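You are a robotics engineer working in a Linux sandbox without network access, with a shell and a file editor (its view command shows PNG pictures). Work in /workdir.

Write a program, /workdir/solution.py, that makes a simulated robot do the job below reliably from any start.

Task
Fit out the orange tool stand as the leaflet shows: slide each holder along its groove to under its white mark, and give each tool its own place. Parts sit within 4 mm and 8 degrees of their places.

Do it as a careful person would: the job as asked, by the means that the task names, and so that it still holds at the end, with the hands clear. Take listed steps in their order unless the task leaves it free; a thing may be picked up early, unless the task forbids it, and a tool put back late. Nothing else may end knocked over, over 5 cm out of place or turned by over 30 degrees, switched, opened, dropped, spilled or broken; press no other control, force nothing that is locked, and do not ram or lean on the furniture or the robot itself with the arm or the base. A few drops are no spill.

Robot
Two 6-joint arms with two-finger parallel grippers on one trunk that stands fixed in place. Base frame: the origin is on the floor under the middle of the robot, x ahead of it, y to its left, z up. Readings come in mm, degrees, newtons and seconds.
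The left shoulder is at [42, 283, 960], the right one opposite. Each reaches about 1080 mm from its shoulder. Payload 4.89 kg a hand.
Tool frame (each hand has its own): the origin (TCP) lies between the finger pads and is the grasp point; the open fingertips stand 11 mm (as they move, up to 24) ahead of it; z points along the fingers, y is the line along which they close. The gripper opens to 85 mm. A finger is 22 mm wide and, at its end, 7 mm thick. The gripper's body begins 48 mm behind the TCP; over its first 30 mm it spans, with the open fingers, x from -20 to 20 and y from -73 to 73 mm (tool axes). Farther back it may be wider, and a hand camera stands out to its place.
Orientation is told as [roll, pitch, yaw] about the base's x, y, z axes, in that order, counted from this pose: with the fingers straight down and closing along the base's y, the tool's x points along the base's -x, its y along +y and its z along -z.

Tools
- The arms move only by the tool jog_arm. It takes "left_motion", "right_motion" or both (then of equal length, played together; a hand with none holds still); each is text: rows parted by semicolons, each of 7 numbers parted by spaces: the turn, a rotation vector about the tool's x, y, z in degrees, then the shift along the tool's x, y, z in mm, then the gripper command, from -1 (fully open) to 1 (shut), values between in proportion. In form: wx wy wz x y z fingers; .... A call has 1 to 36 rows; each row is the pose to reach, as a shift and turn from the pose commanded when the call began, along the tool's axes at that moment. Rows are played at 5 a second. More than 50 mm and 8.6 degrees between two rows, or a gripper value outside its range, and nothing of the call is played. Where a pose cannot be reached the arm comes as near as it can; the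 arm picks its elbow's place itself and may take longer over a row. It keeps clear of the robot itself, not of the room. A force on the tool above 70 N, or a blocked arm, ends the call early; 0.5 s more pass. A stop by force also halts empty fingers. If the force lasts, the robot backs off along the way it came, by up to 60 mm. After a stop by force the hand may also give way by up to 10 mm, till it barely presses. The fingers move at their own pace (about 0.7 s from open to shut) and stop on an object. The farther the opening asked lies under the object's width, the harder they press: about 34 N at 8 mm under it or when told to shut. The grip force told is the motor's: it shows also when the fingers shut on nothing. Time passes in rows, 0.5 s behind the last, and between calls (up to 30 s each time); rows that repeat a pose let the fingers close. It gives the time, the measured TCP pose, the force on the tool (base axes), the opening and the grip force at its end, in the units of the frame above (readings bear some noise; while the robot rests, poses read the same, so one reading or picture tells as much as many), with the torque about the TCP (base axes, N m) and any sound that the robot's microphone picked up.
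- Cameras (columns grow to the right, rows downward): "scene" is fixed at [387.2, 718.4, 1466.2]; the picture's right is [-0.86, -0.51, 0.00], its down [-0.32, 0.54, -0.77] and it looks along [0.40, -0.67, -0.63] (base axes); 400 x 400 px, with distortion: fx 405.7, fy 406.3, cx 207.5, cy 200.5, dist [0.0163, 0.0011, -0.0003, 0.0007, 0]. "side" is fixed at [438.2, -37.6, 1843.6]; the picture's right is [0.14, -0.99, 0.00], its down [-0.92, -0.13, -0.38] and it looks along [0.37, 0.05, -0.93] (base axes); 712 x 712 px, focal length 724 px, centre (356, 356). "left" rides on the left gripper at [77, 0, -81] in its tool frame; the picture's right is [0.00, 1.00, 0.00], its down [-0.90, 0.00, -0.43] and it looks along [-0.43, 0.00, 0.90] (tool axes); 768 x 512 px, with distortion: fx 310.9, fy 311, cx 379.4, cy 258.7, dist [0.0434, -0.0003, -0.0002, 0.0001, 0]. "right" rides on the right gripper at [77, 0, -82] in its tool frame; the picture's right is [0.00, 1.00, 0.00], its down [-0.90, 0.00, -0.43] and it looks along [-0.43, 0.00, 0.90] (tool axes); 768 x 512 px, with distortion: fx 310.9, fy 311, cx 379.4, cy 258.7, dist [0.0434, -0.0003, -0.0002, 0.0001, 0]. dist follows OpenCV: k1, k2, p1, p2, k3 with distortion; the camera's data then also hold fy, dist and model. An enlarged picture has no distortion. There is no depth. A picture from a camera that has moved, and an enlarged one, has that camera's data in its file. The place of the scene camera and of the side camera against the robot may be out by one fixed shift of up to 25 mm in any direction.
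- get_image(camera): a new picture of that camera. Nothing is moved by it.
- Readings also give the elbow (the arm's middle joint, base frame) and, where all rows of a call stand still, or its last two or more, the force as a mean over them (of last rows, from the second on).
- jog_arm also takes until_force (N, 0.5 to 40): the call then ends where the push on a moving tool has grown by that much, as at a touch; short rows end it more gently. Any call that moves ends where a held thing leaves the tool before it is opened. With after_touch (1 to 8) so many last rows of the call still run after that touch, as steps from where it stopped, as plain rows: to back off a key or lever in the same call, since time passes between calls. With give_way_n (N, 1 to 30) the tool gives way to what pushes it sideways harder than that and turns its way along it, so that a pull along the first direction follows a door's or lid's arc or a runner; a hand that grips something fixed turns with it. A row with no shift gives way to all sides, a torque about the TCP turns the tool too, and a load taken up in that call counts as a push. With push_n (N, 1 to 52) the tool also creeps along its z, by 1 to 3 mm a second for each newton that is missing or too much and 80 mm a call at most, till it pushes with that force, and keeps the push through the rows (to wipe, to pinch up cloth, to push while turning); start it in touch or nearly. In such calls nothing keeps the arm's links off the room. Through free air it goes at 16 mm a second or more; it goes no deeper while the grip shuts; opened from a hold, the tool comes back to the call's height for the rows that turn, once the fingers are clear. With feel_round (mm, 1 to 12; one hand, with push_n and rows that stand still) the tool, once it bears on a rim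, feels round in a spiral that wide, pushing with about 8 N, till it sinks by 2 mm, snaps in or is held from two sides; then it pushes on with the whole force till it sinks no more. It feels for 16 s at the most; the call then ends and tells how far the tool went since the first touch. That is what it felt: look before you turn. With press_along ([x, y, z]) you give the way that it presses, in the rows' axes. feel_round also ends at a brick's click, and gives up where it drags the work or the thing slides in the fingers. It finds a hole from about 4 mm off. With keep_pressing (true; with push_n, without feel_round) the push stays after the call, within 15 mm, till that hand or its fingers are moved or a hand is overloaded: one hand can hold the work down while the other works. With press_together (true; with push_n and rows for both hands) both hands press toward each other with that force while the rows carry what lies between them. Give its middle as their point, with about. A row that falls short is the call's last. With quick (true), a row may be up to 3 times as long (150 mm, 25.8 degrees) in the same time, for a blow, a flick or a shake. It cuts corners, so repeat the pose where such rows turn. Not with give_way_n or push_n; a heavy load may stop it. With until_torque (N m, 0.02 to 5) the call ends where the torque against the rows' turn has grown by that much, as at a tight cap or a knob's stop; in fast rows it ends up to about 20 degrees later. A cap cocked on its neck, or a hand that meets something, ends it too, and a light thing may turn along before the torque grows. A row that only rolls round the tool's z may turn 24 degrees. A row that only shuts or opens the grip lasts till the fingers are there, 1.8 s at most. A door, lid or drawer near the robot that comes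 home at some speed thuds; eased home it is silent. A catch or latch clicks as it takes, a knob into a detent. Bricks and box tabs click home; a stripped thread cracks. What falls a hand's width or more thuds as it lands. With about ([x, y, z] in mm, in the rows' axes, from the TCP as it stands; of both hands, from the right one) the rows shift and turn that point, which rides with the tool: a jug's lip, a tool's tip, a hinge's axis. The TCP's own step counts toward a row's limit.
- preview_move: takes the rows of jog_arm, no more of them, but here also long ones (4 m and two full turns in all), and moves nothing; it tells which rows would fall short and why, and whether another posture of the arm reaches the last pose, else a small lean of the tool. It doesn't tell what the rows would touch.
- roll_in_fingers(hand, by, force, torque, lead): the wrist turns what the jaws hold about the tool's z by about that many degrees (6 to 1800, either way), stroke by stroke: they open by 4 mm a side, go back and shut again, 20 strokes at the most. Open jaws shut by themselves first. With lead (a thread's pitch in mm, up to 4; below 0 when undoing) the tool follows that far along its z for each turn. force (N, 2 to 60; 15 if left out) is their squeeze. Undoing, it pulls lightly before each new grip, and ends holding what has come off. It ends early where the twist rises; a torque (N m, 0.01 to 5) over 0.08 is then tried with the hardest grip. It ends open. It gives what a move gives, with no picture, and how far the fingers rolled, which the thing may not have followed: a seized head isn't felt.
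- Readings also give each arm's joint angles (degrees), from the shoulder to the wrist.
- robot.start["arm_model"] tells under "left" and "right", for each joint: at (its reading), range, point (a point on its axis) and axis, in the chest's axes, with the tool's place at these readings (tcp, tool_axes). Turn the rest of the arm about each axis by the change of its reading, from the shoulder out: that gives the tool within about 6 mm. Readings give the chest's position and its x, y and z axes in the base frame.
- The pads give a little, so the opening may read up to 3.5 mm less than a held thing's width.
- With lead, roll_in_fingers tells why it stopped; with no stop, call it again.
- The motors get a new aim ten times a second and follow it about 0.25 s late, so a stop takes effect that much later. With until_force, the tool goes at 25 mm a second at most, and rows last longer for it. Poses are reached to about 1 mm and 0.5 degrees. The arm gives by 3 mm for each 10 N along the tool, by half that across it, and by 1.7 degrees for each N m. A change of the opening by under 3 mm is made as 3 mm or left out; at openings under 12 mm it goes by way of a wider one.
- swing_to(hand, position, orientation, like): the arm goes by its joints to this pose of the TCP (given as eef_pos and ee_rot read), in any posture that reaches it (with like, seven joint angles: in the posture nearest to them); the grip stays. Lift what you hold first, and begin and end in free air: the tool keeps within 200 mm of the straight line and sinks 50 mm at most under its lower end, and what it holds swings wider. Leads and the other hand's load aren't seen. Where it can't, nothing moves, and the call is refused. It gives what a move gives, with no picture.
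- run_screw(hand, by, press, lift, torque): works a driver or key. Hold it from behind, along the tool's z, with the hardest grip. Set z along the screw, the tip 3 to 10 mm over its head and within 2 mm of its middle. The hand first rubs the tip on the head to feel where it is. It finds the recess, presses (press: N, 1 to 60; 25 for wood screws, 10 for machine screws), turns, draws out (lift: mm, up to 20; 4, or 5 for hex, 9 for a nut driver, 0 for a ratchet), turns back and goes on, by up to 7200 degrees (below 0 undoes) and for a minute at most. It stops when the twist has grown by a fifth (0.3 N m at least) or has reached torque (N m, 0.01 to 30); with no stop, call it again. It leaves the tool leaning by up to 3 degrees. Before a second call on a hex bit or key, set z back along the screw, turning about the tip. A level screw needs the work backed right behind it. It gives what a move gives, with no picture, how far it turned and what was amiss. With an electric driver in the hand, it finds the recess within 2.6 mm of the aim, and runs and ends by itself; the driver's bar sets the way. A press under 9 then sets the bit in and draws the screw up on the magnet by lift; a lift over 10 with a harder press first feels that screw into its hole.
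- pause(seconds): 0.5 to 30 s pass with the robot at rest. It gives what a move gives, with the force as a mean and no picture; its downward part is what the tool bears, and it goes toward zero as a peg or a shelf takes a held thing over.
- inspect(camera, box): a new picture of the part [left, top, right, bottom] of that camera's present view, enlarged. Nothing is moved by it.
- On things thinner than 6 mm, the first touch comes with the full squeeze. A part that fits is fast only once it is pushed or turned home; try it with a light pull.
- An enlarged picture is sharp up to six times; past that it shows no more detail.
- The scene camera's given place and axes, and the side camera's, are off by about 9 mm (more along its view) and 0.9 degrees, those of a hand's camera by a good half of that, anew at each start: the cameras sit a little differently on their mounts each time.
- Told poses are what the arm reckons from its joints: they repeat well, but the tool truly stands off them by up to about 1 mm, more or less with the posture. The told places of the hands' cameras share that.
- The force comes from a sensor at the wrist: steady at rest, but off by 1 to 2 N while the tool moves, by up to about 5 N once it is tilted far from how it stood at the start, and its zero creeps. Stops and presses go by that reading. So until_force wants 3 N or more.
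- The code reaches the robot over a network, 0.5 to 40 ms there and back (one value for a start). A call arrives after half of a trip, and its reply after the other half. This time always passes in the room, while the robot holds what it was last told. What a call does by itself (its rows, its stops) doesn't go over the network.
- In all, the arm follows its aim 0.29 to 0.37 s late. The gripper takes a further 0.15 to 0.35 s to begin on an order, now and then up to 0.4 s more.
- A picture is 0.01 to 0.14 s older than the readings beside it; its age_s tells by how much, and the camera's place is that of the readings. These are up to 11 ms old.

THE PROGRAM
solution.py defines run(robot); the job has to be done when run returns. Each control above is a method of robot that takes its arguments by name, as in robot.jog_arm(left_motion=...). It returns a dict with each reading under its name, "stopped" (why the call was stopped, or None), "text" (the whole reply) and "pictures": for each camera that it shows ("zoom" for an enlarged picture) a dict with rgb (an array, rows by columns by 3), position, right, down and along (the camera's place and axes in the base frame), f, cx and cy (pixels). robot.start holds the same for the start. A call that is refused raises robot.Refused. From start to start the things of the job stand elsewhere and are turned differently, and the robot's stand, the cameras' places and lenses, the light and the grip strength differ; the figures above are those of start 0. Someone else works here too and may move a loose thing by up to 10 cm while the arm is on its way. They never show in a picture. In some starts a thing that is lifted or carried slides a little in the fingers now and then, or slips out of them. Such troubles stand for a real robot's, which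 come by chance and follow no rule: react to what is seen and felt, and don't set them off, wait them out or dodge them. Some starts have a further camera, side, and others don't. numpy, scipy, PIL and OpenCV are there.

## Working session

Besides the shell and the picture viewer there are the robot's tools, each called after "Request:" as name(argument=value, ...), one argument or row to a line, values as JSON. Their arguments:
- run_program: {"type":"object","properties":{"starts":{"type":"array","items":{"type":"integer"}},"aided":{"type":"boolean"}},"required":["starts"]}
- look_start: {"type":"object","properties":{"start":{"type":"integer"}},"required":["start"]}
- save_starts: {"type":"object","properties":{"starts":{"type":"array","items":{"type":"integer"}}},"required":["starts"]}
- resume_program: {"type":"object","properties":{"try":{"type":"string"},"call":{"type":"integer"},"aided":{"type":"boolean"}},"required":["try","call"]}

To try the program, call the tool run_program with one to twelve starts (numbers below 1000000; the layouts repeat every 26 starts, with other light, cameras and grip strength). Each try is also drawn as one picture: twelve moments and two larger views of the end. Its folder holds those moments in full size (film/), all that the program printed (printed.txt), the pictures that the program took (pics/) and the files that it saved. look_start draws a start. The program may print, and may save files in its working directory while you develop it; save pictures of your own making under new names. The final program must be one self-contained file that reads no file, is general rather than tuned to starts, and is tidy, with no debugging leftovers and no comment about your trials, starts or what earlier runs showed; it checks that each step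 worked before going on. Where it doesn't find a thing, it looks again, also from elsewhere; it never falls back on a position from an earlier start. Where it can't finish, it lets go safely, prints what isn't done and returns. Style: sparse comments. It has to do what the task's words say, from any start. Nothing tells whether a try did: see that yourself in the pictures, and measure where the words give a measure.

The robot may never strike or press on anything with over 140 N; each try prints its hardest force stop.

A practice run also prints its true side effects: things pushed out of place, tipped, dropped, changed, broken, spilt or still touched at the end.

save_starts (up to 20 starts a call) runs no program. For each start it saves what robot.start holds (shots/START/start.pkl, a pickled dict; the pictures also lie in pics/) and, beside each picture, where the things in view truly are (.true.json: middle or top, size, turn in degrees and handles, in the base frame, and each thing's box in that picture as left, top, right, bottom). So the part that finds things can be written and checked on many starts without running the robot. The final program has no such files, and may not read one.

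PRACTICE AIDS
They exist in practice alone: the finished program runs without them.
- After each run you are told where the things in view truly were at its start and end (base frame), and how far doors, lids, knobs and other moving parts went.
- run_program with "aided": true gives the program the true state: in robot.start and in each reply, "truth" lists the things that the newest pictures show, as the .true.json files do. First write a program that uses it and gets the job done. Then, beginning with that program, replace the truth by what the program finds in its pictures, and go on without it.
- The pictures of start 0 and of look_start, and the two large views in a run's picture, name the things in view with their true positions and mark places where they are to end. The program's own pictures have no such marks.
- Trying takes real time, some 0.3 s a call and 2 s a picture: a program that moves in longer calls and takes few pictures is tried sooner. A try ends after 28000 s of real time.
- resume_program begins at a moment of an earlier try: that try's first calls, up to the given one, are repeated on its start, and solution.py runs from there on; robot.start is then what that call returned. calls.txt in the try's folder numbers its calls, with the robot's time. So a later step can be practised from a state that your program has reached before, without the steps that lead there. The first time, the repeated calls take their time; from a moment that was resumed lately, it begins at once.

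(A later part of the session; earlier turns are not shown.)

```bash
cd /workdir && cat src/j_job.py
```

```text
# ---------------------------------------------------------------- the steps of the leaflet

class Step:
    """A part, its support, its place in the support's frame and the poses in that frame that lead there."""

    def __init__(self, part, support, place, way):
        self.part, self.support, self.place, self.way = part, support, place, np.array(way)
        self.tried, self.trouble = [], None

    @property
    def goal(self):
        return self.support.T @ self.place

    @property
    def path(self):
        return self.support.T @ self.way

    @property
    def amiss(self):
        """Whether the part stands near its place but is to be set anew."""
        return False

    def off(self, mm, degrees):
        """Whether the part is off its place by more than that. Its height counts less, as pictures show it less well."""
        return norm(self.error() * (1, 1, 0.6)) > mm or self.part.off(self.goal)[1] > degrees

    def carried(self, shop):
        bodies = shop.bodies(self.part)
        gap = gaps(moved(self.path, self.part.model.balls), bodies).min(axis=0)
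        return np.where([body is self.support for body in bodies], FAR, gap)

    def options(self, shop):
        return [Options(shop, arm, self.part, self.path, CLEAR, self.carried(shop), blindness=self.blindness) for arm in shop.arms]

    def blindness(self, cameras):
        """A cost for cameras that look at the work from behind the board's face."""
        return np.clip(apply(inv(self.support.T), cameras[:, :3, 3])[:, 0] / 4 + 2, 0, 10)

    def sight(self, shop, arm):
        """Looks at the load and its support. Returns what gives the tool's pose for the part's in the support's frame."""
        view = arm.look()
        shop.sight_load(arm, view)
        support, hand = self.sight_support(shop, view), inv(arm.hold)
        return lambda local: support @ local @ hand

    def error(self):
        """How far the part's middle is from its place, in the support's axes."""
        return apply(inv(self.support.T), self.part.middle) - apply(self.place, self.part.shape.middle)

    def correction(self):
        """Points at which to push the part, the way to push it and the fingers' opening, if it needs that."""
        return None


class Hang(Step):
    """A holder enters its groove at one end of the board, tipped back a little, which gives it the most play.
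    If it can only be held for so far, it is pushed for the rest."""

    def __init__(self, part, board, side, tongue_width, flank, held_for=np.inf):
        mark, self.groove = MARKS[part.name]
        self.side, self.flank, self.mouth = side, flank, side * (BOARD_END + tongue_width / 2)
        self.length = abs(self.mouth - mark)
        self.depth = min(held_for, self.length)
        way = [shift(-35, 0, 20) @ self.entered(-10), self.entered(-10)]
        way += [self.entered(d) for d in np.linspace(0, self.depth, int(self.depth / 40) + 2)]
        super().__init__(part, board, hung(part.name, mark), way)

    def entered(self, depth):
        return shift(-0.9, self.mouth - self.side * depth, self.groove + 1.3) @ turn(EY, 3) @ shift(0, 0, -NECK)

    def sight_support(self, shop, view):
        return shop.sight_board(view, self.part.middle)

    def deliver(self, shop, arm):
        along = -self.side * self.support.T[:3, 1]
        arm.line(self.sight(shop, arm)(self.entered(-10)), 8, until_force=6)
        for x, z in (0, 0), (0, 0), (0, 3), (0, -3), (-2, 0):
            tool = self.sight(shop, arm)
            arm.reach(tool(shift(x, 0, z) @ self.entered(-4)))
            arm.feel(along)
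            if self.progress(arm, tool) > 12 and self.runs_true(shop, arm):
                tool, depth = self.sight(shop, arm), self.held_depth(shop, arm)
                for _ in range(4):
                    if abs(depth - self.progress(arm, tool)) > 1:
                        arm.line(shift((depth - self.progress(arm, tool)) * along) @ arm.aim, 5, until_force=12)
                if self.progress(arm, tool) > 30:
                    return
            arm.line(shift((-10 - self.progress(arm, tool)) * along) @ arm.aim, 5)
        arm.line(tool(self.way[0]))
        raise Trouble(f"the {self.part.name} does not enter its groove")

    def held_depth(self, shop, arm):
        """How far the hand goes with the holder: as far as it is free to."""
        depths = np.linspace(self.depth, self.length, 9)
        paths = self.support.T @ np.array([[self.entered(d) for d in row] for row in np.linspace(self.depth, depths, 6)])
        rating = Rating(shop, arm, self.part, paths @ inv(arm.hold), arm.opening, arm.opening + SPARE, CLEAR)
        free = (rating.cost < rating.cost[0] + 2) & ~rating.blocked.any(axis=1) & (rating.q[0, :, 4] * arm.q[4] > 0)
        return depths[free].max(initial=self.depth)

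    def progress(self, arm, tool):
        return -self.side * (arm.T[:3, 3] - tool(self.entered(0))[:3, 3]) @ self.support.T[:3, 1]

    def runs_true(self, shop, arm):
        """Whether the held holder lies level and in line with its groove."""
        self.sight(shop, arm)
        local = inv(self.support.T) @ self.part.T
        x, _, z = apply(local, (0, 0, NECK))
        return abs(x + 1) < 4.5 and abs(z - self.groove - 1) < 6 and abs(local[2, 1]) < 0.15

    def find(self, shop, view):
        for step in map(shop.step_of.get, self.part.contents):
            if step.strays:
                step.find(shop, view)
        return shop.sight_holder(view, self.part, self.part.middle) is not None

    def correction(self):
        miss, spring = self.error()[1], 3.0 if self.part.contents else 0.0
        if abs(miss) > max(1.8, 0.85 * spring):
            points = [(x, self.flank[0] * np.sign(miss), self.flank[1]) for x in (-20, -38)]
            return points, -(miss + spring * np.sign(miss)) * self.support.T[:3, 1], 0


class Stow(Step):
    """A part goes on a holder. strays are other poses that it may have there."""

    strays = ()

    def __init__(self, part, holder, place, way):
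        super().__init__(part, holder, place, way)
        holder.tenants.append(part)

    def sight_support(self, shop, view):
        T = shop.sight_holder(view, self.support, self.part.middle)
        return shop.sight_board(view, self.part.middle) @ inv(shop.board.T) @ self.support.T if T is None else T

    def find(self, shop, view):
        support = self.sight_support(shop, view)

        def best(*starts):
            fits = [Fit([view], self.part.shape, support @ start, self.freedom, shop.bodies(self.part)) for start in starts]
            return max(fits, key=lambda fit: fit.agreement)

        fit = best(inv(self.support.T) @ self.part.T, self.place)
        if fit.agreement < 0.55 and self.strays:
            fit = max(fit, best(*self.strays), key=lambda fit: fit.agreement)
        if fit.agreement > 0.4 and fit.seen > 25:
            self.part.T = self.support.T @ inv(support) @ fit.T
            return True


class Lower(Stow):
    """A part goes straight down into its holder, by so far, until it is felt to stand."""

    freedom = freedoms((1, 1, 1.5), (0.7, 0.7, 0.4))

    def __init__(self, part, holder, place, depth):
        self.depth = depth
        super().__init__(part, holder, place, [shift(0, 0, z) @ place for z in np.linspace(depth + 14, 0, 4)])

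    @property
    def amiss(self):
        return self.off(3.3, 7) and not self.off(self.depth, 25)

    def deliver(self, shop, arm):
        for along, across in (0, 0), (-4.5, 0), (4.5, 0), (0, 2), (-8, 0), (8, 0), (0, -2):
            tool = self.sight(shop, arm)
            ray = unit(-apply(inv(self.support.T) @ tool(self.way[0]), CAMERA[:3, 3])[:2] + self.place[:2, 3])
            x, y = along * ray + across * ray[::-1] * (1, -1)
            arm.reach(tool(shift(x, y, self.depth + 6) @ self.place))
            if arm.line(tool(shift(x, y, self.depth - 8) @ self.place), 1.5, until_force=3):
                arm.line(tool(shift(0, 0, 4) @ self.place), 5, until_force=5)
                free = arm.line(tool(shift(0, 0, -6) @ self.place), 1, until_force=3)
                if not free and (arm.T[:3, 3] - tool(self.place)[:3, 3])[2] < 4:
                    return
            arm.line(tool(self.way[0]), 15)
        raise Trouble(f"the {self.part.name} does not go in")


class Loop(Stow):
    """A ring goes over a peg. If it has to be let go early, it is pushed for the rest."""

    freedom = freedoms((1, 2.5, 2.5), (2.5, 0.7, 0.7))

    def __init__(self, part, peg, bore, middle, let_go):
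        def at(x, drop=0):
            return shift(x, 0, PEG_HEIGHT - drop) @ turn(EY, -90)

        way = [at(-95), at(-67), at(let_go), at(let_go, bore - 6)]
        super().__init__(part, peg, at(middle, bore - 7), way)
        self.strays = [at(x, bore - 7) @ turn(EX, skew) for x in np.arange(middle, -56, -7) for skew in range(-30, 31, 15)]

    def deliver(self, shop, arm):
        tool = self.sight(shop, arm)
        arm.reach(tool(self.way[0]))
        for local in self.way[1:-1]:
            if not arm.line(tool(local), 4, until_force=4):
                arm.line(tool(self.way[0]))
                raise Trouble(f"the {self.part.name} catches on its peg")
        arm.line(tool(self.way[-1]), 2, until_force=3)

    def correction(self):
        miss = self.error()[0]
        if miss < -2:
            front = -self.support.T[:3, 0] * self.part.shape.high[2] + 10 * EZ
            return [front @ self.part.T[:3, :3]], -miss * self.support.T[:3, 0], 40


def leaflet(parts, board):
    """The leaflet's panels, each with its steps."""
    def in_rack(rack, names, level, depths):
        return [Lower(parts[name], parts[rack], shift(HOLE_DEPTH, y, level), depth)
                for name, y, depth in zip(names, (-HOLE_PITCH, 0, HOLE_PITCH), depths)]

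    return [[Hang(parts["pocket"], board, -1, 50, (31, 16))],
            [Lower(parts["cork block"], parts["pocket"], shift(-22.8, 0, 37.6), 28)],
            [Hang(parts["walnut rack"], board, 1, 70, (56, 14), 55)],
            in_rack("walnut rack", ("gold centre", "black centre", "silver centre"), 27.7 - 40, (40, 40, 40)),
            [Hang(parts["beech rack"], board, 1, 70, (56, 11), 55)],
            in_rack("beech rack", ("blue tool", "green tool", "red tool"), 21.7, (85, 75, 60)),
            [Hang(parts[peg], board, -1, 34, (6.5, PEG_HEIGHT)) for peg in ("inner peg", "outer peg")],
            [Loop(parts["tape"], parts["outer peg"], 25, -18.2, -18.2), Loop(parts["disc"], parts["inner peg"], 13, -12.2, -42)]]


# ---------------------------------------------------------------- the job

class Fitter(Workshop):
    def __init__(self, robot):
        super().__init__(robot)
        self.panels = leaflet(self.parts, self.board)
        self.step_of, self.touched = {step.part: step for step in self.steps}, False
        self.lanes = Body("lanes", plain(box((-95, 70), (-325, 325), (0, 300)), box((0, 400), (-260, 260), (0, 300))))

    @property
    def steps(self):
        return sum(self.panels, [])

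    def arrange(self, panel):
        """Fills a rack from its other end if the hands get at it much better that way."""
        costs = []
        for _ in range(2):
            panel.reverse()
            costs.append(0)
            for step in panel:
                with self.turn_of(step):
                    costs[-1] += min(np.min(step.part.model.lifting_costs + place.cost) for place in step.options(self))
        if costs[0] + 3 < costs[1]:
            panel.reverse()

    @contextlib.contextmanager
    def turn_of(self, step):
        """Plans as if the steps before this one were done."""
        earlier = [(s, s.part.T) for s in self.steps[:self.steps.index(step)] if not s.part.placed]
        for s, _ in earlier:
            s.part.T, s.part.placed = s.goal, True
        try:
            yield
        finally:
            for s, T in earlier:
                s.part.T, s.part.placed = T, False

    def take(self, pick):
        arm = pick.arm
        try:
            self.go(arm, pick.start, WIDE_OPEN if self.roomy(arm, pick.start, WIDE_OPEN) else pick.ready)
            self.confirm(arm.look(), pick.part)
            self.grasp(pick)
        except Trouble as trouble:
            if not isinstance(trouble, Moved):
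                self.step_of[pick.part].tried.append(pick)
            if isinstance(trouble, Missed):
                self.lose(pick.part)
            raise

    def grasp(self, pick):
        arm, part = pick.arm, pick.part
        grasp, arm.asked, part.examined = part.T @ pick.hand, pick.ready, False
        arm.line(grasp @ shift(pick.back))
        arm.reach(grasp @ shift(0.7 * pick.back))
        arm.line(grasp, 5, until_force=6)
        if apart(arm.T, grasp)[0] < 3.5:
            arm.grip(pick.width - 11)
            if pick.width - 6 < arm.opening < pick.width + 4:
                arm.load, arm.hold, arm.pick = part, pick.hold, pick
                for away in pick.away:
                    arm.line(grasp @ away, 12)
                return
            arm.grip(pick.ready)
        arm.line(grasp @ shift(pick.back), 15)
        raise Missed(f"the fingers missed the {part.name}")

    def let_go(self, arm, back=CLEAR):
        part, arm.load = arm.load, None
        part.T = arm.T @ arm.hold
        arm.grip(arm.opening + SPARE)
        arm.line(arm.aim @ shift(0, 0, -back), back / 3)

    def free_spot(self, arm, swept=np.zeros((0, 4))):
        """A free spot of the bench for the load, best one from which it can be taken to its place: the load's pose
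        there, the joint angles above it and whether it is such a one. None if there is no spot."""
        part, model, step, count = arm.load, arm.load.model, self.step_of[arm.load], 20000
        self.sight_load(arm, arm.look())
        self.lanes.T = self.board.T
        with self.turn_of(step):
            places = step.options(self)
        rests = sorted(model.rests[bool(model.propped):], key=lambda rest: angle(rest[2, :3], model.rests[0][2, :3]))
        low, swept = BENCH_LOW + part.shape.radius + 12, swept[swept[:, 2] - swept[:, 3] < self.board.T[2, 3] + 100]
        for bend, lanes, rest in itertools.product(np.sign(arm.q[4]) * np.array([1, -1]), ([self.lanes], []), rests):
            spots = self.board.T @ twists(self.rng.uniform((0, 0, -180, *low, 0), (0, 0, 180, 120, 500, 0), (count, 6)))
            spots = spots @ rest @ model.symmetries[self.rng.integers(len(model.symmetries), size=count)]
            tools = spots @ inv(arm.hold)
            spots = spots[(tools[:, 2, 2] < 0.1) & ~np.isnan(joints(arm.hand, tools, bend)[:, 0])][:3000]
            balls = moved(spots, model.balls[::1 + len(model.balls) // 40] + (0, 0, 0, 25))
            room = gaps(balls, self.bodies(part, self.fixed["bench"]) + lanes).min(axis=1) + 25
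            free = norm(apply(spots, [part.shape.middle]) - swept[:, :3]) - swept[:, 3] - part.shape.radius
            room = np.minimum(room, free.min(axis=1, initial=200) + 5)
            spots, room = spots[room > 10][:800], room[room > 10][:800]
            rating = Rating(self, arm, part, lifts(spots) @ inv(arm.hold), arm.opening, arm.opening + SPARE, CLEAR, bends=[bend])
            cost = rating.cost + 3 * (1 - room / 55) ** 2 + 20 * rating.blocked.any(axis=1)
            best = []
            for i in np.argsort(cost + self.rng.uniform(0, 1, len(cost)))[:24]:
                if cost[i] < 20:
                    with self.turn_of(step):
                        onward = direct_pick(self, part, spots[i], places)
                    best.append((onward is None, cost[i] + (onward.cost if onward else 0), i))
            if best:
                useless, _, i = min(best)
                return spots[i], rating.q[0, i], not useless

    def set_down(self, arm, spot):
        if spot is None:
            raise Trouble(f"there is no room to put the {arm.load.name} down")
        part, (T, above, _) = arm.load, spot
        self.go(arm, above)
        self.sight_load(arm, arm.look())
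        seat = T @ inv(arm.hold)
        arm.line(shift(0, 0, 7) @ seat, 5, until_force=5)
        arm.line(shift(0, 0, -2) @ seat, 0.6, until_force=3)
        self.let_go(arm)
        part.T = T

    def hand_over(self, giver, places):
        """Passes the load to the other hand, and back if need be. Returns the arm that holds it as its place needs."""
        for _ in range(3):
            q, pick, suits = handover(self, giver, places)
            self.go(giver, q)
            self.sight_load(giver, giver.look())
            pick.arm.asked = pick.ready
            pick.arm.travel(pick.start, self.bodies())
            self.grasp(pick)
            self.let_go(giver, APART)
            self.park(giver)
            giver = pick.arm
            self.sight_load(giver, giver.look())
            if suits:
                break
        return giver

    def move_aside(self, part, swept, depth=0):
        pick = any_pick(self, part, self.step_of[part].tried)
        if pick is None or (pick.blockers and depth > 1):
            return self.nudge(part, depth + 1)
        if pick.blockers:
            return self.move_aside(pick.blockers[0], np.vstack([swept, pick.swept]), depth + 1)
        self.take(pick)
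        self.set_down(pick.arm, self.free_spot(pick.arm, swept))

    def nudge(self, part, depth=0):
        """Pushes a part that cannot be taken toward where it can, with the fingers or else with a long tool."""
        ways, costs = landings(self, part)
        plans = [stroke(self, arm, part, ways, costs) for arm in self.arms if len(ways)]
        if len(ways) and not any(plans):
            plans = [stroke(self, arm, part, ways, costs, picks) for arm in self.arms for picks in [list(rakes(self, arm, part))] if picks]
        plan = cheapest(plans)
        if plan is None:
            raise Stuck(f"the {part.name} is out of reach")
        arm, rake = plan.arm, plan.rake
        if plan.blockers and depth < 2:
            return self.move_aside(plan.blockers[0], arm.balls(plan.q, WIDE_OPEN).reshape(-1, 4), depth + 1)
        if rake:
            self.take(rake)
            self.sight_load(arm, arm.look())
            rake.hold = arm.hold
            plan = stroke(self, arm, part, ways, costs, [rake]) or plan
        self.go(arm, plan.q[0], None if rake else 0)
        start, end, away = plan.tools[[1, 4, -1]]
        if rake:
            self.sight_load(arm, arm.look())
            tip = rake.part.shape.low[2] * EZ
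            start, end, away = plan.tools[[1, 4, -1]] @ shift(apply(rake.hold, tip) - apply(arm.hold, tip))
        if not arm.line(start, 4, until_force=4):
            arm.line(shift(0, 0, 3) @ arm.aim)
        arm.line(shift(end[:3, 3] - start[:3, 3]) @ arm.aim, 3, until_force=7)
        arm.line(shift(-6 * unit(plan.way)) @ arm.aim)
        arm.line(shift(away[:3, 3] - end[:3, 3]) @ arm.aim, 15)
        part.T = shift(plan.way) @ part.T
        if rake:
            self.set_down(arm, self.free_spot(arm))
        self.lose(part)

    def fetch(self, step):
        """Takes the step's part in a way that suits its place, after moving it or what is in the way if need be."""
        choosy = True
        for _ in range(8):
            for part in self.parts.values():
                if part.T is None and (part is step.part or part.last_seen is not None):
                    self.seek(part)
            places = step.options(self)
            best = cheapest(place.pick() for place in places)
            if best is None:
                break
            direct = best if step.amiss else direct_pick(self, step.part, step.part.T, places, step.tried)
            if direct and choosy and direct.cost > best.cost + 9 + 6 * len(direct.blockers):
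                direct = None
            pick = direct or pick_by_hole(self, step.part, step.tried) or any_pick(self, step.part, step.tried)
            if pick is None:
                self.nudge(step.part)
                continue
            hindered = pick if direct or pick.blockers else best
            if hindered.blockers:
                self.move_aside(hindered.blockers[0], hindered.swept)
                continue
            self.take(pick)
            if direct:
                return pick.arm
            spot, choosy = self.free_spot(pick.arm), False
            if spot is None or not spot[-1]:
                return self.hand_over(pick.arm, places)
            self.set_down(pick.arm, spot)
        raise Stuck(f"there is no way to take the {step.part.name} to its place")

    def bring(self, arm, step):
        """Carries the load to the start of its way."""
        hands = step.part.model.symmetries @ inv(arm.hold)
        rating = Rating(self, arm, step.part, step.path[:, None] @ hands, arm.opening, arm.opening + SPARE, CLEAR, step.carried(self))
        i = np.argmin(rating.cost)
        if rating.cost[i] == np.inf or rating.blocked[i].any():
            raise Trouble(f"the {step.part.name} is held the wrong way")
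        arm.hold = inv(hands[i])
        self.go(arm, rating.q[0, i])

    def push(self, part, points, way, opening):
        """Pushes a hung part along a way with the fingertips, at the first point they get at, or clears the room for that."""
        along, length = unit(way), norm(way)
        turns = np.array([swing(EZ, along) @ turn(EZ, spin) @ turn(EY, tilt)
                          for spin in range(0, 360, 10) for tilt in range(-100, 101, 10)])
        edge = 11 * np.clip(3 * turns[:, :3, 0] @ along, -1, 1)[:, None] * EX + fingertip(opening) * EZ
        turns[:, :3, 3] = apply(part.T, points[0]) - 25 * along - np.einsum("nij,nj->ni", turns[:, :3, :3], edge)
        for _ in range(8):
            balls = moved(inv(part.T) @ turns, gripper(opening))
            gap = part.shape.distance(balls[..., :3]) - balls[..., 3]
            turns[:, :3, 3] += gap.min(axis=1)[:, None] * along
        turns = turns[(gap[:, :FINGER_BALLS].min(axis=1) < 0.2) & (gap[:, FINGER_BALLS:].min(axis=1) > 2)]
        tools = np.array([shift(d * along) @ turns for d in np.linspace(-12, length, int(length / 40) + 2)])
        tools = np.concatenate([tools[:1] @ shift(0, 0, -CLEAR), tools])
        slant, choices = 1 - turns[:, :3, 2] @ along, []
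        for arm in self.arms:
            rating = Rating(self, arm, part, tools, opening, opening, CLEAR)
            cost = rating.cost + 0.5 * arm.parked + (2 * slant + 20 * turns[:, 2, 1] ** 2 if opening else slant ** 2)
            choices.append((cost.min(), arm, rating, np.argmin(cost)))
        cost, arm, rating, i = min(choices, key=lambda choice: choice[0])
        if cost == np.inf:
            return points[1:] and self.push(part, points[1:], way, opening)
        if rating.blockers(i):
            return self.move_aside(rating.blockers(i)[0], arm.balls(rating.q[:, i], opening).reshape(-1, 4))
        self.go(arm, rating.q[0, i], opening)
        self.touched = True
        arm.reach(tools[1, i])
        arm.line(shift((length + 12) * along) @ arm.aim, 4, until_force=12)
        gone = np.clip((arm.T[:3, 3] - turns[i, :3, 3]) @ along, 0, None)
        part.move(shift(gone * along) @ part.T)
        arm.line(shift(-6 * along) @ arm.aim)
        arm.line(arm.aim @ shift(0, 0, -CLEAR), 15)

    def faces(self, arm, step):
        """Whether the camera has a near view of the part, and one from the front unless it is far off its place."""
        camera = arm.T @ CAMERA
        x, y, z = apply(inv(camera), step.part.middle)
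        sideways = abs(unit(step.part.middle - camera[:3, 3]) @ self.board.T[:3, 1])
        return z < 280 and abs(x) < 0.6 * z and -0.55 * z < y < 0.3 * z and (sideways < 0.55 or abs(step.error()[1]) > 10)

    def check(self, step, anew=False):
        """Finds the part near where it was left on the stand, from more sides if need be."""
        part, views = step.part, []
        arm = next((arm for arm in self.arms if self.faces(arm, step)), None)
        for _ in range(3):
            if views or anew or arm is None:
                _, arm, q = self.vantage(self.arms, part.middle[None], np.ones(1), 190, views, (1, 0, -0.9), (0, 0.2, 0.3))
                if arm is None:
                    break
                self.go(arm, q, WIDE_OPEN)
            if arm.asked < WIDE_OPEN and self.roomy(arm, arm.q, WIDE_OPEN):
                arm.grip(WIDE_OPEN)
            views.append(arm.look())
            if step.find(self, views[-1]):
                return
        self.lose(part)
        raise Trouble(f"the {part.name} is not on the stand")

    def settle(self, step):
        """Checks a part on the stand and pushes it to its place if it is short of it. Tools that rattle in a rack
        make it wander, so a filled rack is steadied by a touch first."""
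        self.check(step)
        for _ in range(4):
            if step.correction() is not None and step.part.contents and "rack" in step.part.name:
                self.push(step.part, [(step.part.shape.low[0], 0, step.flank[1])], 2 * self.board.T[:3, 0], 0)
                self.check(step)
            if step.correction() is not None:
                self.push(step.part, *step.correction())
                self.check(step)
        if step.amiss or step.off(4, 8):
            self.check(step, anew=True)
        if step.amiss or step.off(4, 8):
            step.part.placed = not step.amiss
            distance, degrees = step.part.off(step.goal)
            raise Trouble(f"the {step.part.name} is {distance:.0f} mm and {degrees:.0f} degrees off its place")

    def do(self, step):
        part = step.part
        if not part.placed:
            if step.trouble and isinstance(step, Stow):
                self.settle(self.step_of[step.support])
            arm = self.fetch(step)
            step.tried.append(arm.pick)
            self.bring(arm, step)
            try:
                step.deliver(self, arm)
            except Dropped:
                part.T, arm.load = arm.T @ arm.hold, None
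            if arm.load:
                self.let_go(arm)
            part.placed = self.touched = True
        self.settle(step)

    def lower(self, arm):
        """Takes the load straight down until it touches or the arm has no more room."""
        tools = np.array([shift(0, 0, -z) @ arm.T for z in range(0, 400, 5)])
        q = joints(arm.hand, tools, np.sign(arm.q[4]))
        free = ~np.isnan(q[:, 0]) & (gaps(arm.balls(q, arm.opening + SPARE), self.bodies(arm.load)).min(axis=1) > 2)
        arm.line(tools[max(np.argmin(np.r_[free, False]) - 1, 0)], 5, until_force=6)

    def recover(self, trouble):
        """Frees the hands after a trouble."""
        for arm in self.arms:
            for attempt in range(5):
                try:
                    if arm.load and not isinstance(trouble, Dropped) and attempt < 4:
                        self.set_down(arm, self.free_spot(arm))
                    elif arm.load and not isinstance(trouble, Dropped):
                        self.lower(arm)
                        arm.grip(arm.opening + SPARE)
                except Trouble as further:
                    trouble = further
            if arm.load:
                part, arm.load = arm.load, None
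                part.T = arm.T @ arm.hold
                self.lose(part)

    def work(self, step):
        """Tries a step until it is done or patience is used up."""
        patience = 6
        while patience > 0 and (step.support is self.board or step.support.placed):
            try:
                self.do(step)
                step.trouble = None
                return
            except Trouble as trouble:
                step.trouble, patience = trouble, patience - trouble.weight
                self.recover(trouble)
        step.trouble = step.trouble or f"the {step.support.name} is not up"

    def fit_out(self):
        """Does the steps in their order, then goes over them until all is seen to hold without a touch."""
        self.survey()
        for panel in self.panels:
            if len(panel) == 3:
                self.arrange(panel)
            for step in panel:
                self.work(step)
        for _ in range(3):
            self.touched = False
            for step in self.steps + [step for step in self.steps[::-1] if "rack" in step.part.name and step.part.placed]:
                self.work(step)
            if not self.touched:
                break
        for arm in self.arms:
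            self.park(arm)
        for step in self.steps:
            if step.trouble:
                print(f"Not done: the {step.part.name}, because {step.trouble}.")


def run(robot):
    try:
        Fitter(robot).fit_out()
    except Trouble as trouble:
        print(f"The stand is not fitted out, because {trouble}.")
```

```bash
cd /workdir && cat src/g_hand.py src/h_shop.py
```

```text
# ---------------------------------------------------------------- moving

class Trouble(Exception):
    """A step did not go as planned. weight is what that takes from the patience with the step."""
    weight = 1


class Dropped(Trouble):
    weight = 0.6


class Missed(Trouble):
    pass


class Moved(Trouble):
    weight = 0.4


class Stuck(Trouble):
    weight = 3


STRIDE = np.array([14, 14, 9, 5, 5, 3.0])


class Arm:
    """One arm: its readings, the pose it was last told, its camera and what it holds."""

    def __init__(self, robot, hand, rng):
        self.robot, self.hand, self.rng = robot, hand, rng
        self.mount, self.asked = np.eye(4), WIDE_OPEN
        self.other = self.load = self.hold = self.pick = None
        self.read(robot.start)
        self.aim = self.T
        self.side, self.rest = FLIP[hand][1, 1], self.q

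    def read(self, reply):
        rot, place, self.opening, force, angles = (reply[f"{self.hand}_{key}"] for key in
                                                   ("ee_rot", "eef_pos", "opening", "contact_force", "joint angles"))
        self.T = pose(Rotation.from_euler("xyz", rot, degrees=True).as_matrix(), place) @ FINGERS_DOWN
        self.force, self.q = np.array(force, float), np.delete(np.array(angles, float), 2)

    @property
    def parked(self):
        return np.abs(self.q - self.rest).max() < 3

    def look(self):
        """An undistorted picture of the camera's whole view."""
        rows, columns = self.robot.start["pictures"][self.hand]["rgb"].shape[:2]
        reply = self.robot.inspect(camera=self.hand, box=[0, 0, columns, rows])
        balls = [arm.balls(arm.q[None], arm.opening)[0] for arm in (self, self.other)]
        return View(reply["pictures"]["zoom"], self.T, self.mount, np.vstack([balls[0][:-3], balls[1]]))

    def play(self, poses, **options):
        """Takes the tool through the poses. Returns False if it was stopped on the way."""
        while poses:
            back, rows = inv(self.aim), []
            for T in poses[:36]:
                if apart(self.aim, T)[1] > 150:
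                    break
                step = back @ T
                rows.append(" ".join(f"{v:.4f}" for v in (*np.degrees(rotvec(step)), *step[:3, 3], 1 - self.asked / 42.5)))
            reply = self.robot.jog_arm(**{self.hand + "_motion": ";".join(rows)}, **options)
            if not self.arrived(reply, poses[len(rows) - 1]):
                return False
            poses = poses[len(rows):]
        return True

    def arrived(self, reply, T):
        self.read(reply)
        distance, degrees = apart(T, self.T)
        there = not reply["stopped"] and distance < 8 and degrees < 4
        self.aim = T if there else self.T
        if self.load and self.pick.width > THIN and self.opening < self.asked + 2.5:
            raise Dropped(f"the {self.load.name} left the fingers")
        return there

    def unbend(self, q):
        """Swings by the joints to q, which lies just past the straight wrist that the tool's poses cannot lead through."""
        T = tool_poses(self.hand, q)[0]
        turns = Rotation.from_matrix((T @ inv(FINGERS_DOWN))[:3, :3]).as_euler("xyz", degrees=True)
        try:
            return self.arrived(self.robot.swing_to(hand=self.hand, position=T[:3, 3].tolist(), orientation=turns.tolist(),
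                                                    like=np.insert(q, 2, 0).tolist()), T)
        except self.robot.Refused:
            return False

    def grip(self, opening):
        self.asked = float(np.clip(opening, 0, WIDE_OPEN))
        self.play([self.aim])

    def line(self, T, step=40.0, **options):
        distance, degrees = apart(self.aim, T)
        return self.play(blend(self.aim, T, int(max(distance / step, degrees / min(step, 7))) + 1) + [T], **options)

    def reach(self, T):
        """Goes straight to a pose and makes up for what the arm falls short by."""
        if self.line(T) and sum(apart(T, self.T)) > 0.3:
            self.aim = self.T
            self.play([T, T])

    def feel(self, direction):
        """Presses lightly along a direction, feels round for an opening and goes into it."""
        self.play([self.aim], push_n=3, feel_round=4, press_along=(direction @ self.aim[:3, :3]).tolist())
        self.aim = self.T

    def balls(self, q, opening, load=None):
        """The arm, the balls of a load in the tool's frame, and the gripper, for rows of joint angles."""
        T = tool_poses(self.hand, q)
        carried = [] if load is None else [moved(T, load)]
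        return np.concatenate([arm_balls(self.hand, q), *carried, moved(T, gripper(opening))], axis=1)

    def own_gap(self, balls, other_q):
        """How far these balls keep from the trunk, the arm's own links and the other arm."""
        body = np.concatenate([balls[:, :33], balls[:, -9:]], axis=1)
        other = self.other.balls(other_q[None], WIDE_OPEN)
        return np.min([(balls[:, 20:, 0] - balls[:, 20:, 3]).min(axis=1) - 200,
                       3 * ball_gaps(balls[:, -3:], balls[:, :24]) + 35, 3 * ball_gaps(balls[:, -31:-3], balls[:, :20]) - 30,
                       ball_gaps(body, np.concatenate([other[:, :33], other[:, -9:]], axis=1)) - 35], axis=0)

    def clearance(self, q, bodies):
        load = moved(self.hold, self.load.model.balls) if self.load else None
        balls = self.balls(q, max(self.opening, self.asked), load)
        return np.minimum(gaps(balls, bodies).min(axis=1, initial=FAR), self.own_gap(balls, self.other.q))

    def way(self, goal, bodies, allowed=None):
        """Joint angles to pass on a free way to goal, or None. allowed tells where the tool may go."""
        ends = np.array([self.q, goal])
        tips, room = tool_poses(self.hand, ends)[:, :3, 3], self.clearance(ends, bodies)

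        def free(q):
            places = tool_poses(self.hand, q)[:, :3, 3]
            away = norm(places[:, None] - tips)
            good = self.clearance(q, bodies) > np.minimum((room - 1 + 0.12 * away).min(axis=1), 16)
            return good if allowed is None else good & (allowed(places) | (away.min(axis=1) < 60))

        def free_between(a, b):
            q, change = np.linspace(a, b, int(norm((b - a) * STRIDE) / 14) + 3), np.abs(b - a)
            return (a[4] * b[4] > 0 or change[4] > 0.6 * change.max()) and free(q[::4]).all() and free(q).all()

        def shortened(nodes):
            way, i = [], 0
            while i < len(nodes) - 1:
                i = next(j for j in range(len(nodes) - 1, i, -1) if j == i + 1 or free_between(nodes[i], nodes[j]))
                way.append(nodes[i])
            return way

        if free_between(*ends):
            return [goal]
        nodes, known = ends, {}
        for count in 400, 800, 1600, 1600:
            share = np.clip(self.rng.uniform(-0.3, 1.3, (count, 1)), 0, 1)
            straight, size = ends[0] + share * (ends[1] - ends[0]), self.rng.uniform(0.05, 1, (count, 1))
            T = tool_poses(self.hand, straight)
            T[:, :3, 3] += size * self.rng.uniform((-350, -250, -40), (120, 250, 350), (count, 3))
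            T[:, :3, :3] = Rotation.from_rotvec(0.25 * size * self.rng.normal(size=(count, 3))).as_matrix() @ T[:, :3, :3]
            q = joints(self.hand, T, np.sign(straight[:, 4]))
            if ends[0, 4] * ends[1, 4] < 0:
                near = np.c_[q[:, :3], straight[::-1, 3], np.full(count, 30), straight[::-1, 5]][:count // 4]
                q = np.vstack([q[count // 4:], near, near * (1, 1, 1, 1, -1, 1)])
            q = q[~np.isnan(q[:, 0])]
            nodes = np.vstack([nodes, q[free(q)]])
            length = cdist(nodes * STRIDE, nodes * STRIDE)
            cost = (length + 20) ** 2 * (length <= np.sort(length, axis=1)[:, min(40, len(nodes) - 1), None])
            for _ in range(150):
                for (i, j), good in known.items():
                    if not good:
                        cost[i, j] = cost[j, i] = 0
                before, path = dijkstra(cost, False, 0, return_predecessors=True)[1], [1]
                while path[-1] > 0:
                    path.append(before[path[-1]])
                if path[-1] < 0:
                    break
                edges = list(zip(path, path[1:]))
                known.update({(i, j): free_between(nodes[i], nodes[j]) for i, j in edges if (i, j) not in known})
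                if all(known[edge] for edge in edges):
                    return shortened(nodes[path[::-1]])
        return None

    def travel(self, goal, bodies, allowed=None):
        """Goes through free air to the joint angles goal."""
        way = self.way(goal, bodies, allowed)
        if way is None:
            raise Trouble("there is no free way for the arm")
        nodes = [self.q]
        for a, b in zip([self.q] + way, way):
            if a[4] * b[4] < 0:
                before, after = (a + (b - a) * (a[4] - side * LEAST_BEND * np.sign(a[4])) / (a[4] - b[4]) for side in (1, -1))
                if not (self.follow(nodes + [before]) and self.unbend(after)):
                    raise Trouble("the wrist did not swing over")
                nodes = [self.q]
            nodes.append(b)
        if not self.follow(nodes):
            raise Trouble("the arm was stopped on its way")
        self.aim = self.T

    def follow(self, nodes):
        """Takes the joints straight from node to node, slowing down at each."""
        poses, self.aim = [], self.T
        for a, b in zip(nodes, nodes[1:]):
            share = np.linspace(0, 1, 41)
            fine = tool_poses(self.hand, a + share[:, None] * (b - a))
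            least = np.abs(b - a).max() / 400 + 1e-6
            time = np.cumsum([0] + [max(d / 45, r / 7.7, least) for d, r in map(apart, fine, fine[1:])])
            steps = np.r_[0.4, np.ones(int(time[-1])), 0.5, 0.15]
            share = np.interp(np.cumsum(steps) / steps.sum() * time[-1], time, share)
            poses += list(tool_poses(self.hand, a + share[:, None] * (b - a)))
        return self.play(poses + poses[-1:])


# ---------------------------------------------------------------- looking

SLIPS = twists(np.array([*itertools.product([0], (-12, 0, 12), [0], (-6, 0, 6), [0], (-3, 4, 11)),
                         *itertools.product((-8, 0, 8), [0], (-8, 0, 8), [0], [0], [0])], float))


def past_board(eyes, points):
    """Which lines of sight the board hides, all in the stand's frame."""
    hidden = False
    for x in 0, 18:
        a, b = eyes - x * EX, points - x * EX
        cross = a + (b - a) * (a[..., :1] / ((a - b)[..., :1] + 1e-9))
        hidden |= (a[..., 0] * b[..., 0] < 0) & (np.abs(cross[..., 1]) < BOARD_END + 8) & (cross[..., 2] < BOARD_TOP + 8)
    return hidden


def rolled(hold, opening):
    """The hold of a six-sided handle, on its corners or on its flats as the opening tells."""
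    roll = np.degrees(np.arctan2(hold[1, 1], hold[1, 0])) + 30 * (opening > 23)
    return hold @ turn(EZ, roll % 60 - 30)


class Workshop:
    """What is known of the bench, and how to learn more by looking."""

    def __init__(self, robot):
        self.rng = np.random.default_rng(1)
        self.left, self.right = self.arms = [Arm(robot, hand, self.rng) for hand in HANDS]
        self.left.other, self.right.other = self.right, self.left
        self.fixed = {name: Body(name, shape) for name, shape in furniture().items()}
        self.board = self.fixed["board"]
        self.parts = {name: Part(name, model) for kind, model in models().items()
                      for name in (("inner peg", "outer peg") if kind == "peg" else (kind,))}
        self.unexplored = Body("unexplored bench", plain(box((-282, 411), (-451, 960), (0, 115))))

    def bodies(self, *but):
        everything = [*self.fixed.values(), *self.parts.values(), self.unexplored]
        return [body for body in everything if body.T is not None and body not in but]

    def loose_parts(self):
        return [part for part in self.parts.values() if part.T is not None and not part.placed]

    def park(self, arm):
        if not arm.parked:
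            arm.travel(arm.rest, self.bodies())

    def roomy(self, arm, q, opening):
        return gaps(arm.balls(q[None], opening), self.bodies()).min() > 7

    def over_bench(self, places, margin=20):
        return np.all(apply(inv(self.board.T), places)[:, :2] > BENCH_LOW + margin, axis=1)

    def go(self, arm, q, opening=None):
        """Parks the other arm and travels to q; a load stays over the bench. Empty fingers take on the opening."""
        self.park(arm.other)
        if opening is not None and (opening < arm.asked or self.roomy(arm, arm.q, opening)):
            arm.asked = opening
        arm.travel(q, self.bodies(arm.load), self.over_bench if arm.load else None)
        if opening is not None and arm.asked != opening:
            arm.grip(opening)

    def vantage(self, arms, points, need, distance, used=(), along=(0.2, 0, -1), spread=(0.5, 0.5, 0), count=4000):
        """The gain, arm and joint angles from which a camera sees the most of the points, from a new side."""
        rng = self.rng
        target = points[rng.choice(len(points), count, p=need / need.sum())]
        along = unit(rng.normal(along, spread, (count, 3))) @ self.board.T[:3, :3].T
        right = unit(np.cross(rng.normal(size=(count, 3)), along))
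        eyes = target - along * distance * rng.uniform(0.85, 1.3, (count, 1))
        cameras = np.tile(np.eye(4), (count, 1, 1))
        cameras[:, :3] = np.stack([right, np.cross(along, right), along, eyes], axis=-1)
        cameras = cameras @ turn(EX, -12)
        options = []
        for arm in arms:
            q = joints(arm.hand, cameras @ inv(CAMERA))
            index = np.flatnonzero(~np.isnan(q[:, 0]))[:3000]
            local = apply(inv(cameras[index]), points)
            x, y = local[..., 0] / local[..., 2], local[..., 1] / local[..., 2]
            seen = (local[..., 2] > 0) & (np.abs(x) < 1.0) & (y > -0.68) & (y < 0.15)
            seen &= ~past_board(apply(inv(self.board.T), eyes[index])[:, None], apply(inv(self.board.T), points))
            gain = (seen * worth(eyes[index, None] - points, distance)) @ need
            gain *= np.exp(-norm((q[index] - arm.q) * STRIDE) / 3000) * (1 - 0.5 * strain(q[index]))
            for view in used:
                gain *= np.clip(norm(eyes[index] - view.T[:3, 3]) / (0.5 * distance), 0.1, 1)
            options += [(g, arm, q[i]) for g, i in zip(gain, index) if g > 0]
        options.sort(key=lambda option: -option[0])
        for gain, arm, q in options[:300]:
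            balls = arm.balls(q[None], WIDE_OPEN)
            if min(gaps(balls, self.bodies()).min(), arm.own_gap(balls, arm.other.rest)[0]) > 18:
                return gain, arm, q
        return 0, None, None

    def view_of(self, points, used, distance=220, arms=None, along=(0.2, 0, -1), spread=(0.5, 1, 0)):
        """A picture of the points from a new side, in a list that is empty if there is no such side."""
        points = np.atleast_2d(points)
        for scale in 1, 1.5, 2.2:
            _, arm, q = self.vantage(arms or self.arms, points, np.ones(len(points)), scale * distance, used, along,
                                     scale * np.array(spread), 40000 // len(points))
            if arm:
                self.go(arm, q, WIDE_OPEN)
                return [arm.look()]
        return []

    def locate_stand(self):
        """Looks round from where the hands start, then has each of them look at the stand's face."""
        fixed = [fixed_view(picture) for name, picture in self.left.robot.start["pictures"].items() if name not in HANDS]
        homes, views = [shift(arm.T[:3, 3]) for arm in self.arms], []
        for yaw, pitch in (0, -35), (-40, -35), (40, -35), (-70, -20), (0, -15):
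            for arm, home in zip(self.arms, homes):
                q = joints(arm.hand, home @ turn(EZ, yaw) @ turn(EY, pitch) @ FINGERS_DOWN)
                if arm.own_gap(arm.balls(q, WIDE_OPEN), arm.other.q)[0] > 0:
                    arm.travel(q[0], [])
                    views.append(arm.look())
            self.board.T = find_stand(fixed + views, self.rng)
            if self.board.T is not None and self.calibrate(views):
                break
        else:
            raise Trouble("the orange stand is not to be seen")
        self.unexplored.T = self.board.T
        self.choose_rests()
        face = apply(self.board.T, [(-10, y, z) for y in (-BOARD_END, 0, BOARD_END) for z in (0, BOARD_TOP)])
        for arm in self.arms:
            views += self.view_of(face, (), 400, [arm], (1, 0, -0.8), (0, 0.5, 0.1))
        self.calibrate(views)
        return views

    def choose_rests(self):
        for arm in self.arms:
            rests = joints(arm.hand, [shift(400, y * arm.side, z) @ FINGERS_DOWN for y in (560, 480, 400) for z in (1170, 1260)])
            arm.rest = rests[np.argmax(gaps(arm.balls(rests, WIDE_OPEN) + (0, 0, 0, 25), self.bodies()).min(axis=1))]

    def calibrate(self, views):
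        found = calibrate(views, self.board, self.fixed["feet"].shape, [arm.mount for arm in self.arms])
        for body in self.fixed.values():
            body.T = self.board.T
        return found

    def bench_points(self, spacing, centre=None, radius=np.inf):
        x, y = np.meshgrid(np.arange(BENCH_LOW[0] + 10, BENCH_HIGH[0], spacing), np.arange(BENCH_LOW[1] + 10, 560, spacing))
        points = np.c_[x.ravel(), y.ravel(), np.zeros(x.size)]
        points = apply(self.board.T, points[self.board.shape.distance(points + 15 * EZ) > 5])
        return points if centre is None else points[norm((points - centre)[:, :2]) < radius]

    def search(self, views, centre=None, radius=np.inf):
        screens = [self.fixed[name] for name in ("board", "posts", "block", "clamp post", "shelf")]
        return Search(views, self.bench_points(4.5, centre, radius), self.bench_points(20), screens, self.rng)

    def explore(self, arms, points, need, used, distance=300):
        """Takes a picture of the points that need it most, and lessens their need."""
        gain, arm, q = self.vantage(arms, points + 15 * EZ, need, distance, used)
        if gain < 0.004 * len(points):
            return []
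        self.go(arm, q, WIDE_OPEN)
        view = arm.look()
        need *= 1 - 0.6 * worth(view.T[:3, 3] - points, distance) * view.shows(points + 15 * EZ, [self.board])
        return [view]

    def survey(self):
        """Finds the stand, then the parts."""
        views = self.locate_stand()
        points = self.bench_points(35)
        x, y = apply(inv(self.board.T), points)[:, :2].T
        need, close = np.where((x < 0) | (y > 0), 1.0, 0.5), []
        for _ in range(10):
            close += self.explore(self.arms, points, need, close)
        views += close
        self.calibrate(views)
        for looks in self.behind_board, self.fill_in, self.fill_in, self.fill_in, None:
            search = self.search(views)
            for part in self.parts.values():
                if part.T is None:
                    find = search.find(part.model, self.bodies(self.unexplored))
                    if find.score < 0.45:
                        fallen = search.find(part.model, self.bodies(self.unexplored), fallen=True)
                        find = fallen if fallen.sure and fallen.score > find.score else find
                    part.T = find.T if find.score > LIKELY else None
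            if looks is None or all(part.T is not None for part in self.parts.values()):
                break
            looks(views)
        self.unexplored.T = None

    def behind_board(self, views):
        """Adds pictures along the back of the board."""
        for y in 150, -150, 0:
            views += self.view_of(apply(self.board.T, (34, y, 40)), views, 260)

    def fill_in(self, views):
        """Adds pictures of what the others show least."""
        points = self.bench_points(35)
        need = np.exp(-3 * sum(worth(view.T[:3, 3] - points, 300) * view.shows(points + 15 * EZ, [self.board]) for view in views))
        for _ in range(2):
            views += self.explore(self.arms, points, need, views)

    def seek(self, part):
        """Looks for a part that is not where it was: first near there, then all over the bench."""
        views, finds, decoys = [], [], []
        for centre, radius, looks in [(part.last_seen, 190, 3)] * (part.last_seen is not None) + [(None, np.inf, 10)]:
            points = self.bench_points(30, centre, radius)
            need = np.ones(len(points))
            for k in range(looks if len(points) else 0):
                views += self.explore(self.arms, points, need, views)
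                if k == 4:
                    self.behind_board(views)
                search = self.search(views, centre, radius)
                hint = search.find(part.model, self.bodies() + decoys, fallen=True)
                if hint.score < LIKELY and k in (1, 2, 5, 9):
                    hint = search.find(part.model, self.bodies() + decoys, fallen=True, heaped=True)
                if hint.score > LIKELY - 0.04:
                    finds.append(self.examine(part, apply(hint.T, part.shape.middle), views))
                    if finds[-1].sure:
                        return
                    decoys += [Body("decoy", part.shape, hint.T)] * (centre is None or k > 0)
        part.last_seen = None
        if likeliest(finds).score < LIKELY:
            raise Stuck(f"the {part.name} is not to be found")
        part.T = likeliest(finds).T

    def examine(self, part, point, views):
        """Looks from three sides at where a part may have fallen, and at the loose parts it may have knocked."""
        close = []
        for _ in range(3):
            close += self.view_of(point, close)
        views += close
        search = self.search(close, point, 100)
        stale = {other: search.judge(other.model, other.T, self.bodies(other)) for other in self.loose_parts()
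                 if norm(other.middle - point) < 90}
        stale = {other: find for other, find in stale.items() if not find.sure}
        found = search.find(part.model, self.bodies(*stale), True, True)
        if found.sure:
            part.T, part.examined = found.T, True
            for other in stale:
                find = search.find(other.model, self.bodies(other), True, True)
                if find.score > max(LIKELY, stale[other].score):
                    other.T = find.T
        return found

    def lose(self, part):
        part.last_seen, part.T, part.placed = part.middle, None, False

    def confirm(self, view, target):
        """Brings the loose parts in a view up to date. Raises Moved if the target or another one has been moved."""
        changed = []
        for part in self.loose_parts():
            others, T, tilt = self.bodies(part), part.T, 0.5 if part.model.steady(part.T) else 3
            if part is not target and norm(part.middle - view.T[:3, 3]) > 330:
                continue
            freedom = freedoms((tilt, tilt, 3), (3, 3, 0.4))
            fit = Fit([view], part.shape, T, freedom, others)
            if part is not target and (fit.seen < 40 or fit.agreement > 0.35):
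                continue
            search = self.search([view], part.middle, 125)
            here, elsewhere = search.judge(part.model, fit.T, others), search.find(part.model, others)
            rival = Fit([view], part.shape, elsewhere.T, freedom, others) if elsewhere.score > max(1.2 * here.score, LIKELY) else fit
            if rival.agreement > max(fit.agreement + 0.05, 0.5):
                part.T = rival.T
            elif part is target and fit.agreement < (0.3 if part.examined else 0.5):
                self.lose(part)
                raise Moved(f"the {part.name} is gone")
            elif part is target:
                part.T = fit.T
            if max(part.off(T)) > 6:
                changed.append(part.name)
        if changed:
            raise Moved(f"the {changed[0]} has moved")

    def sight_load(self, arm, view):
        """Measures how the load sits in the fingers."""
        part = arm.load
        if "tool" in part.name:
            arm.hold = rolled(arm.hold, arm.opening)
        pads = apply(inv(arm.hold), (fingertip(arm.opening) - 12) * EZ)
        freedom, others = freedoms((1.5, 6, 1.5), (4, 0.7, 4), arm.T), self.bodies(part)

        def fit(spreads, slip=np.eye(4)):
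            return Fit([view], part.shape, arm.T @ slip @ arm.hold, freedom, others, spreads + (0.5, 0.3), pads)

        def merit(trial):
            return trial.agreement - 0.004 * sum(apart(trial.T @ shift(pads), arm.T @ arm.hold @ shift(pads)))

        best = max(fit((0.8,)), fit((2.5, 1)), key=merit)
        if merit(best) < 0.68:
            best = max(best, *(fit((1.8, 0.8), slip) for slip in SLIPS), key=merit)
        if best.agreement > 0.25:
            arm.hold = inv(arm.T) @ best.T
        elif arm.pick.width < THIN:
            raise Dropped(f"the {part.name} is not in the fingers")
        part.T = arm.T @ arm.hold

    def sight_board(self, view, near):
        """The board's pose as this picture shows it, the truest near a point."""
        fit = Fit([view], self.board.shape, self.board.T, freedoms((0.1, 0.1, 0.15), (1, 1, 1)), self.bodies(self.board),
                  (1.5, 0.7, 0.4), apply(inv(self.board.T), near))
        return fit.T if fit.agreement > 0.4 else self.board.T

    def sight_holder(self, view, holder, near):
        """The pose of a hung holder as this picture shows it, or None. What is on the holder moves with it."""
        board, others = self.sight_board(view, near), self.bodies(holder, *holder.contents)
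        y = (inv(self.board.T) @ holder.T)[1, 3]

        def fit(offset):
            contents = [Body(part.name, part.shape, shift(offset * board[:3, 1]) @ part.T) for part in holder.contents]
            return Fit([view], holder.shape, board @ hung(holder.name, y + offset),
                       freedoms((0.15, 0.4, 0.2), (0.3, 3, 0.3), board), others + contents, (2.5, 1, 0.5))

        best = fit(0)
        if best.agreement < 0.65 and best.seen > 30:
            best = max([best, *map(fit, range(-48, 49, 8))], key=lambda trial: trial.agreement + 0.05 * (trial is best))
        if best.agreement < 0.45 or best.seen < 30:
            return None
        holder.move(self.board.T @ hung(holder.name, (inv(board) @ best.T)[1, 3]))
        return best.T
```

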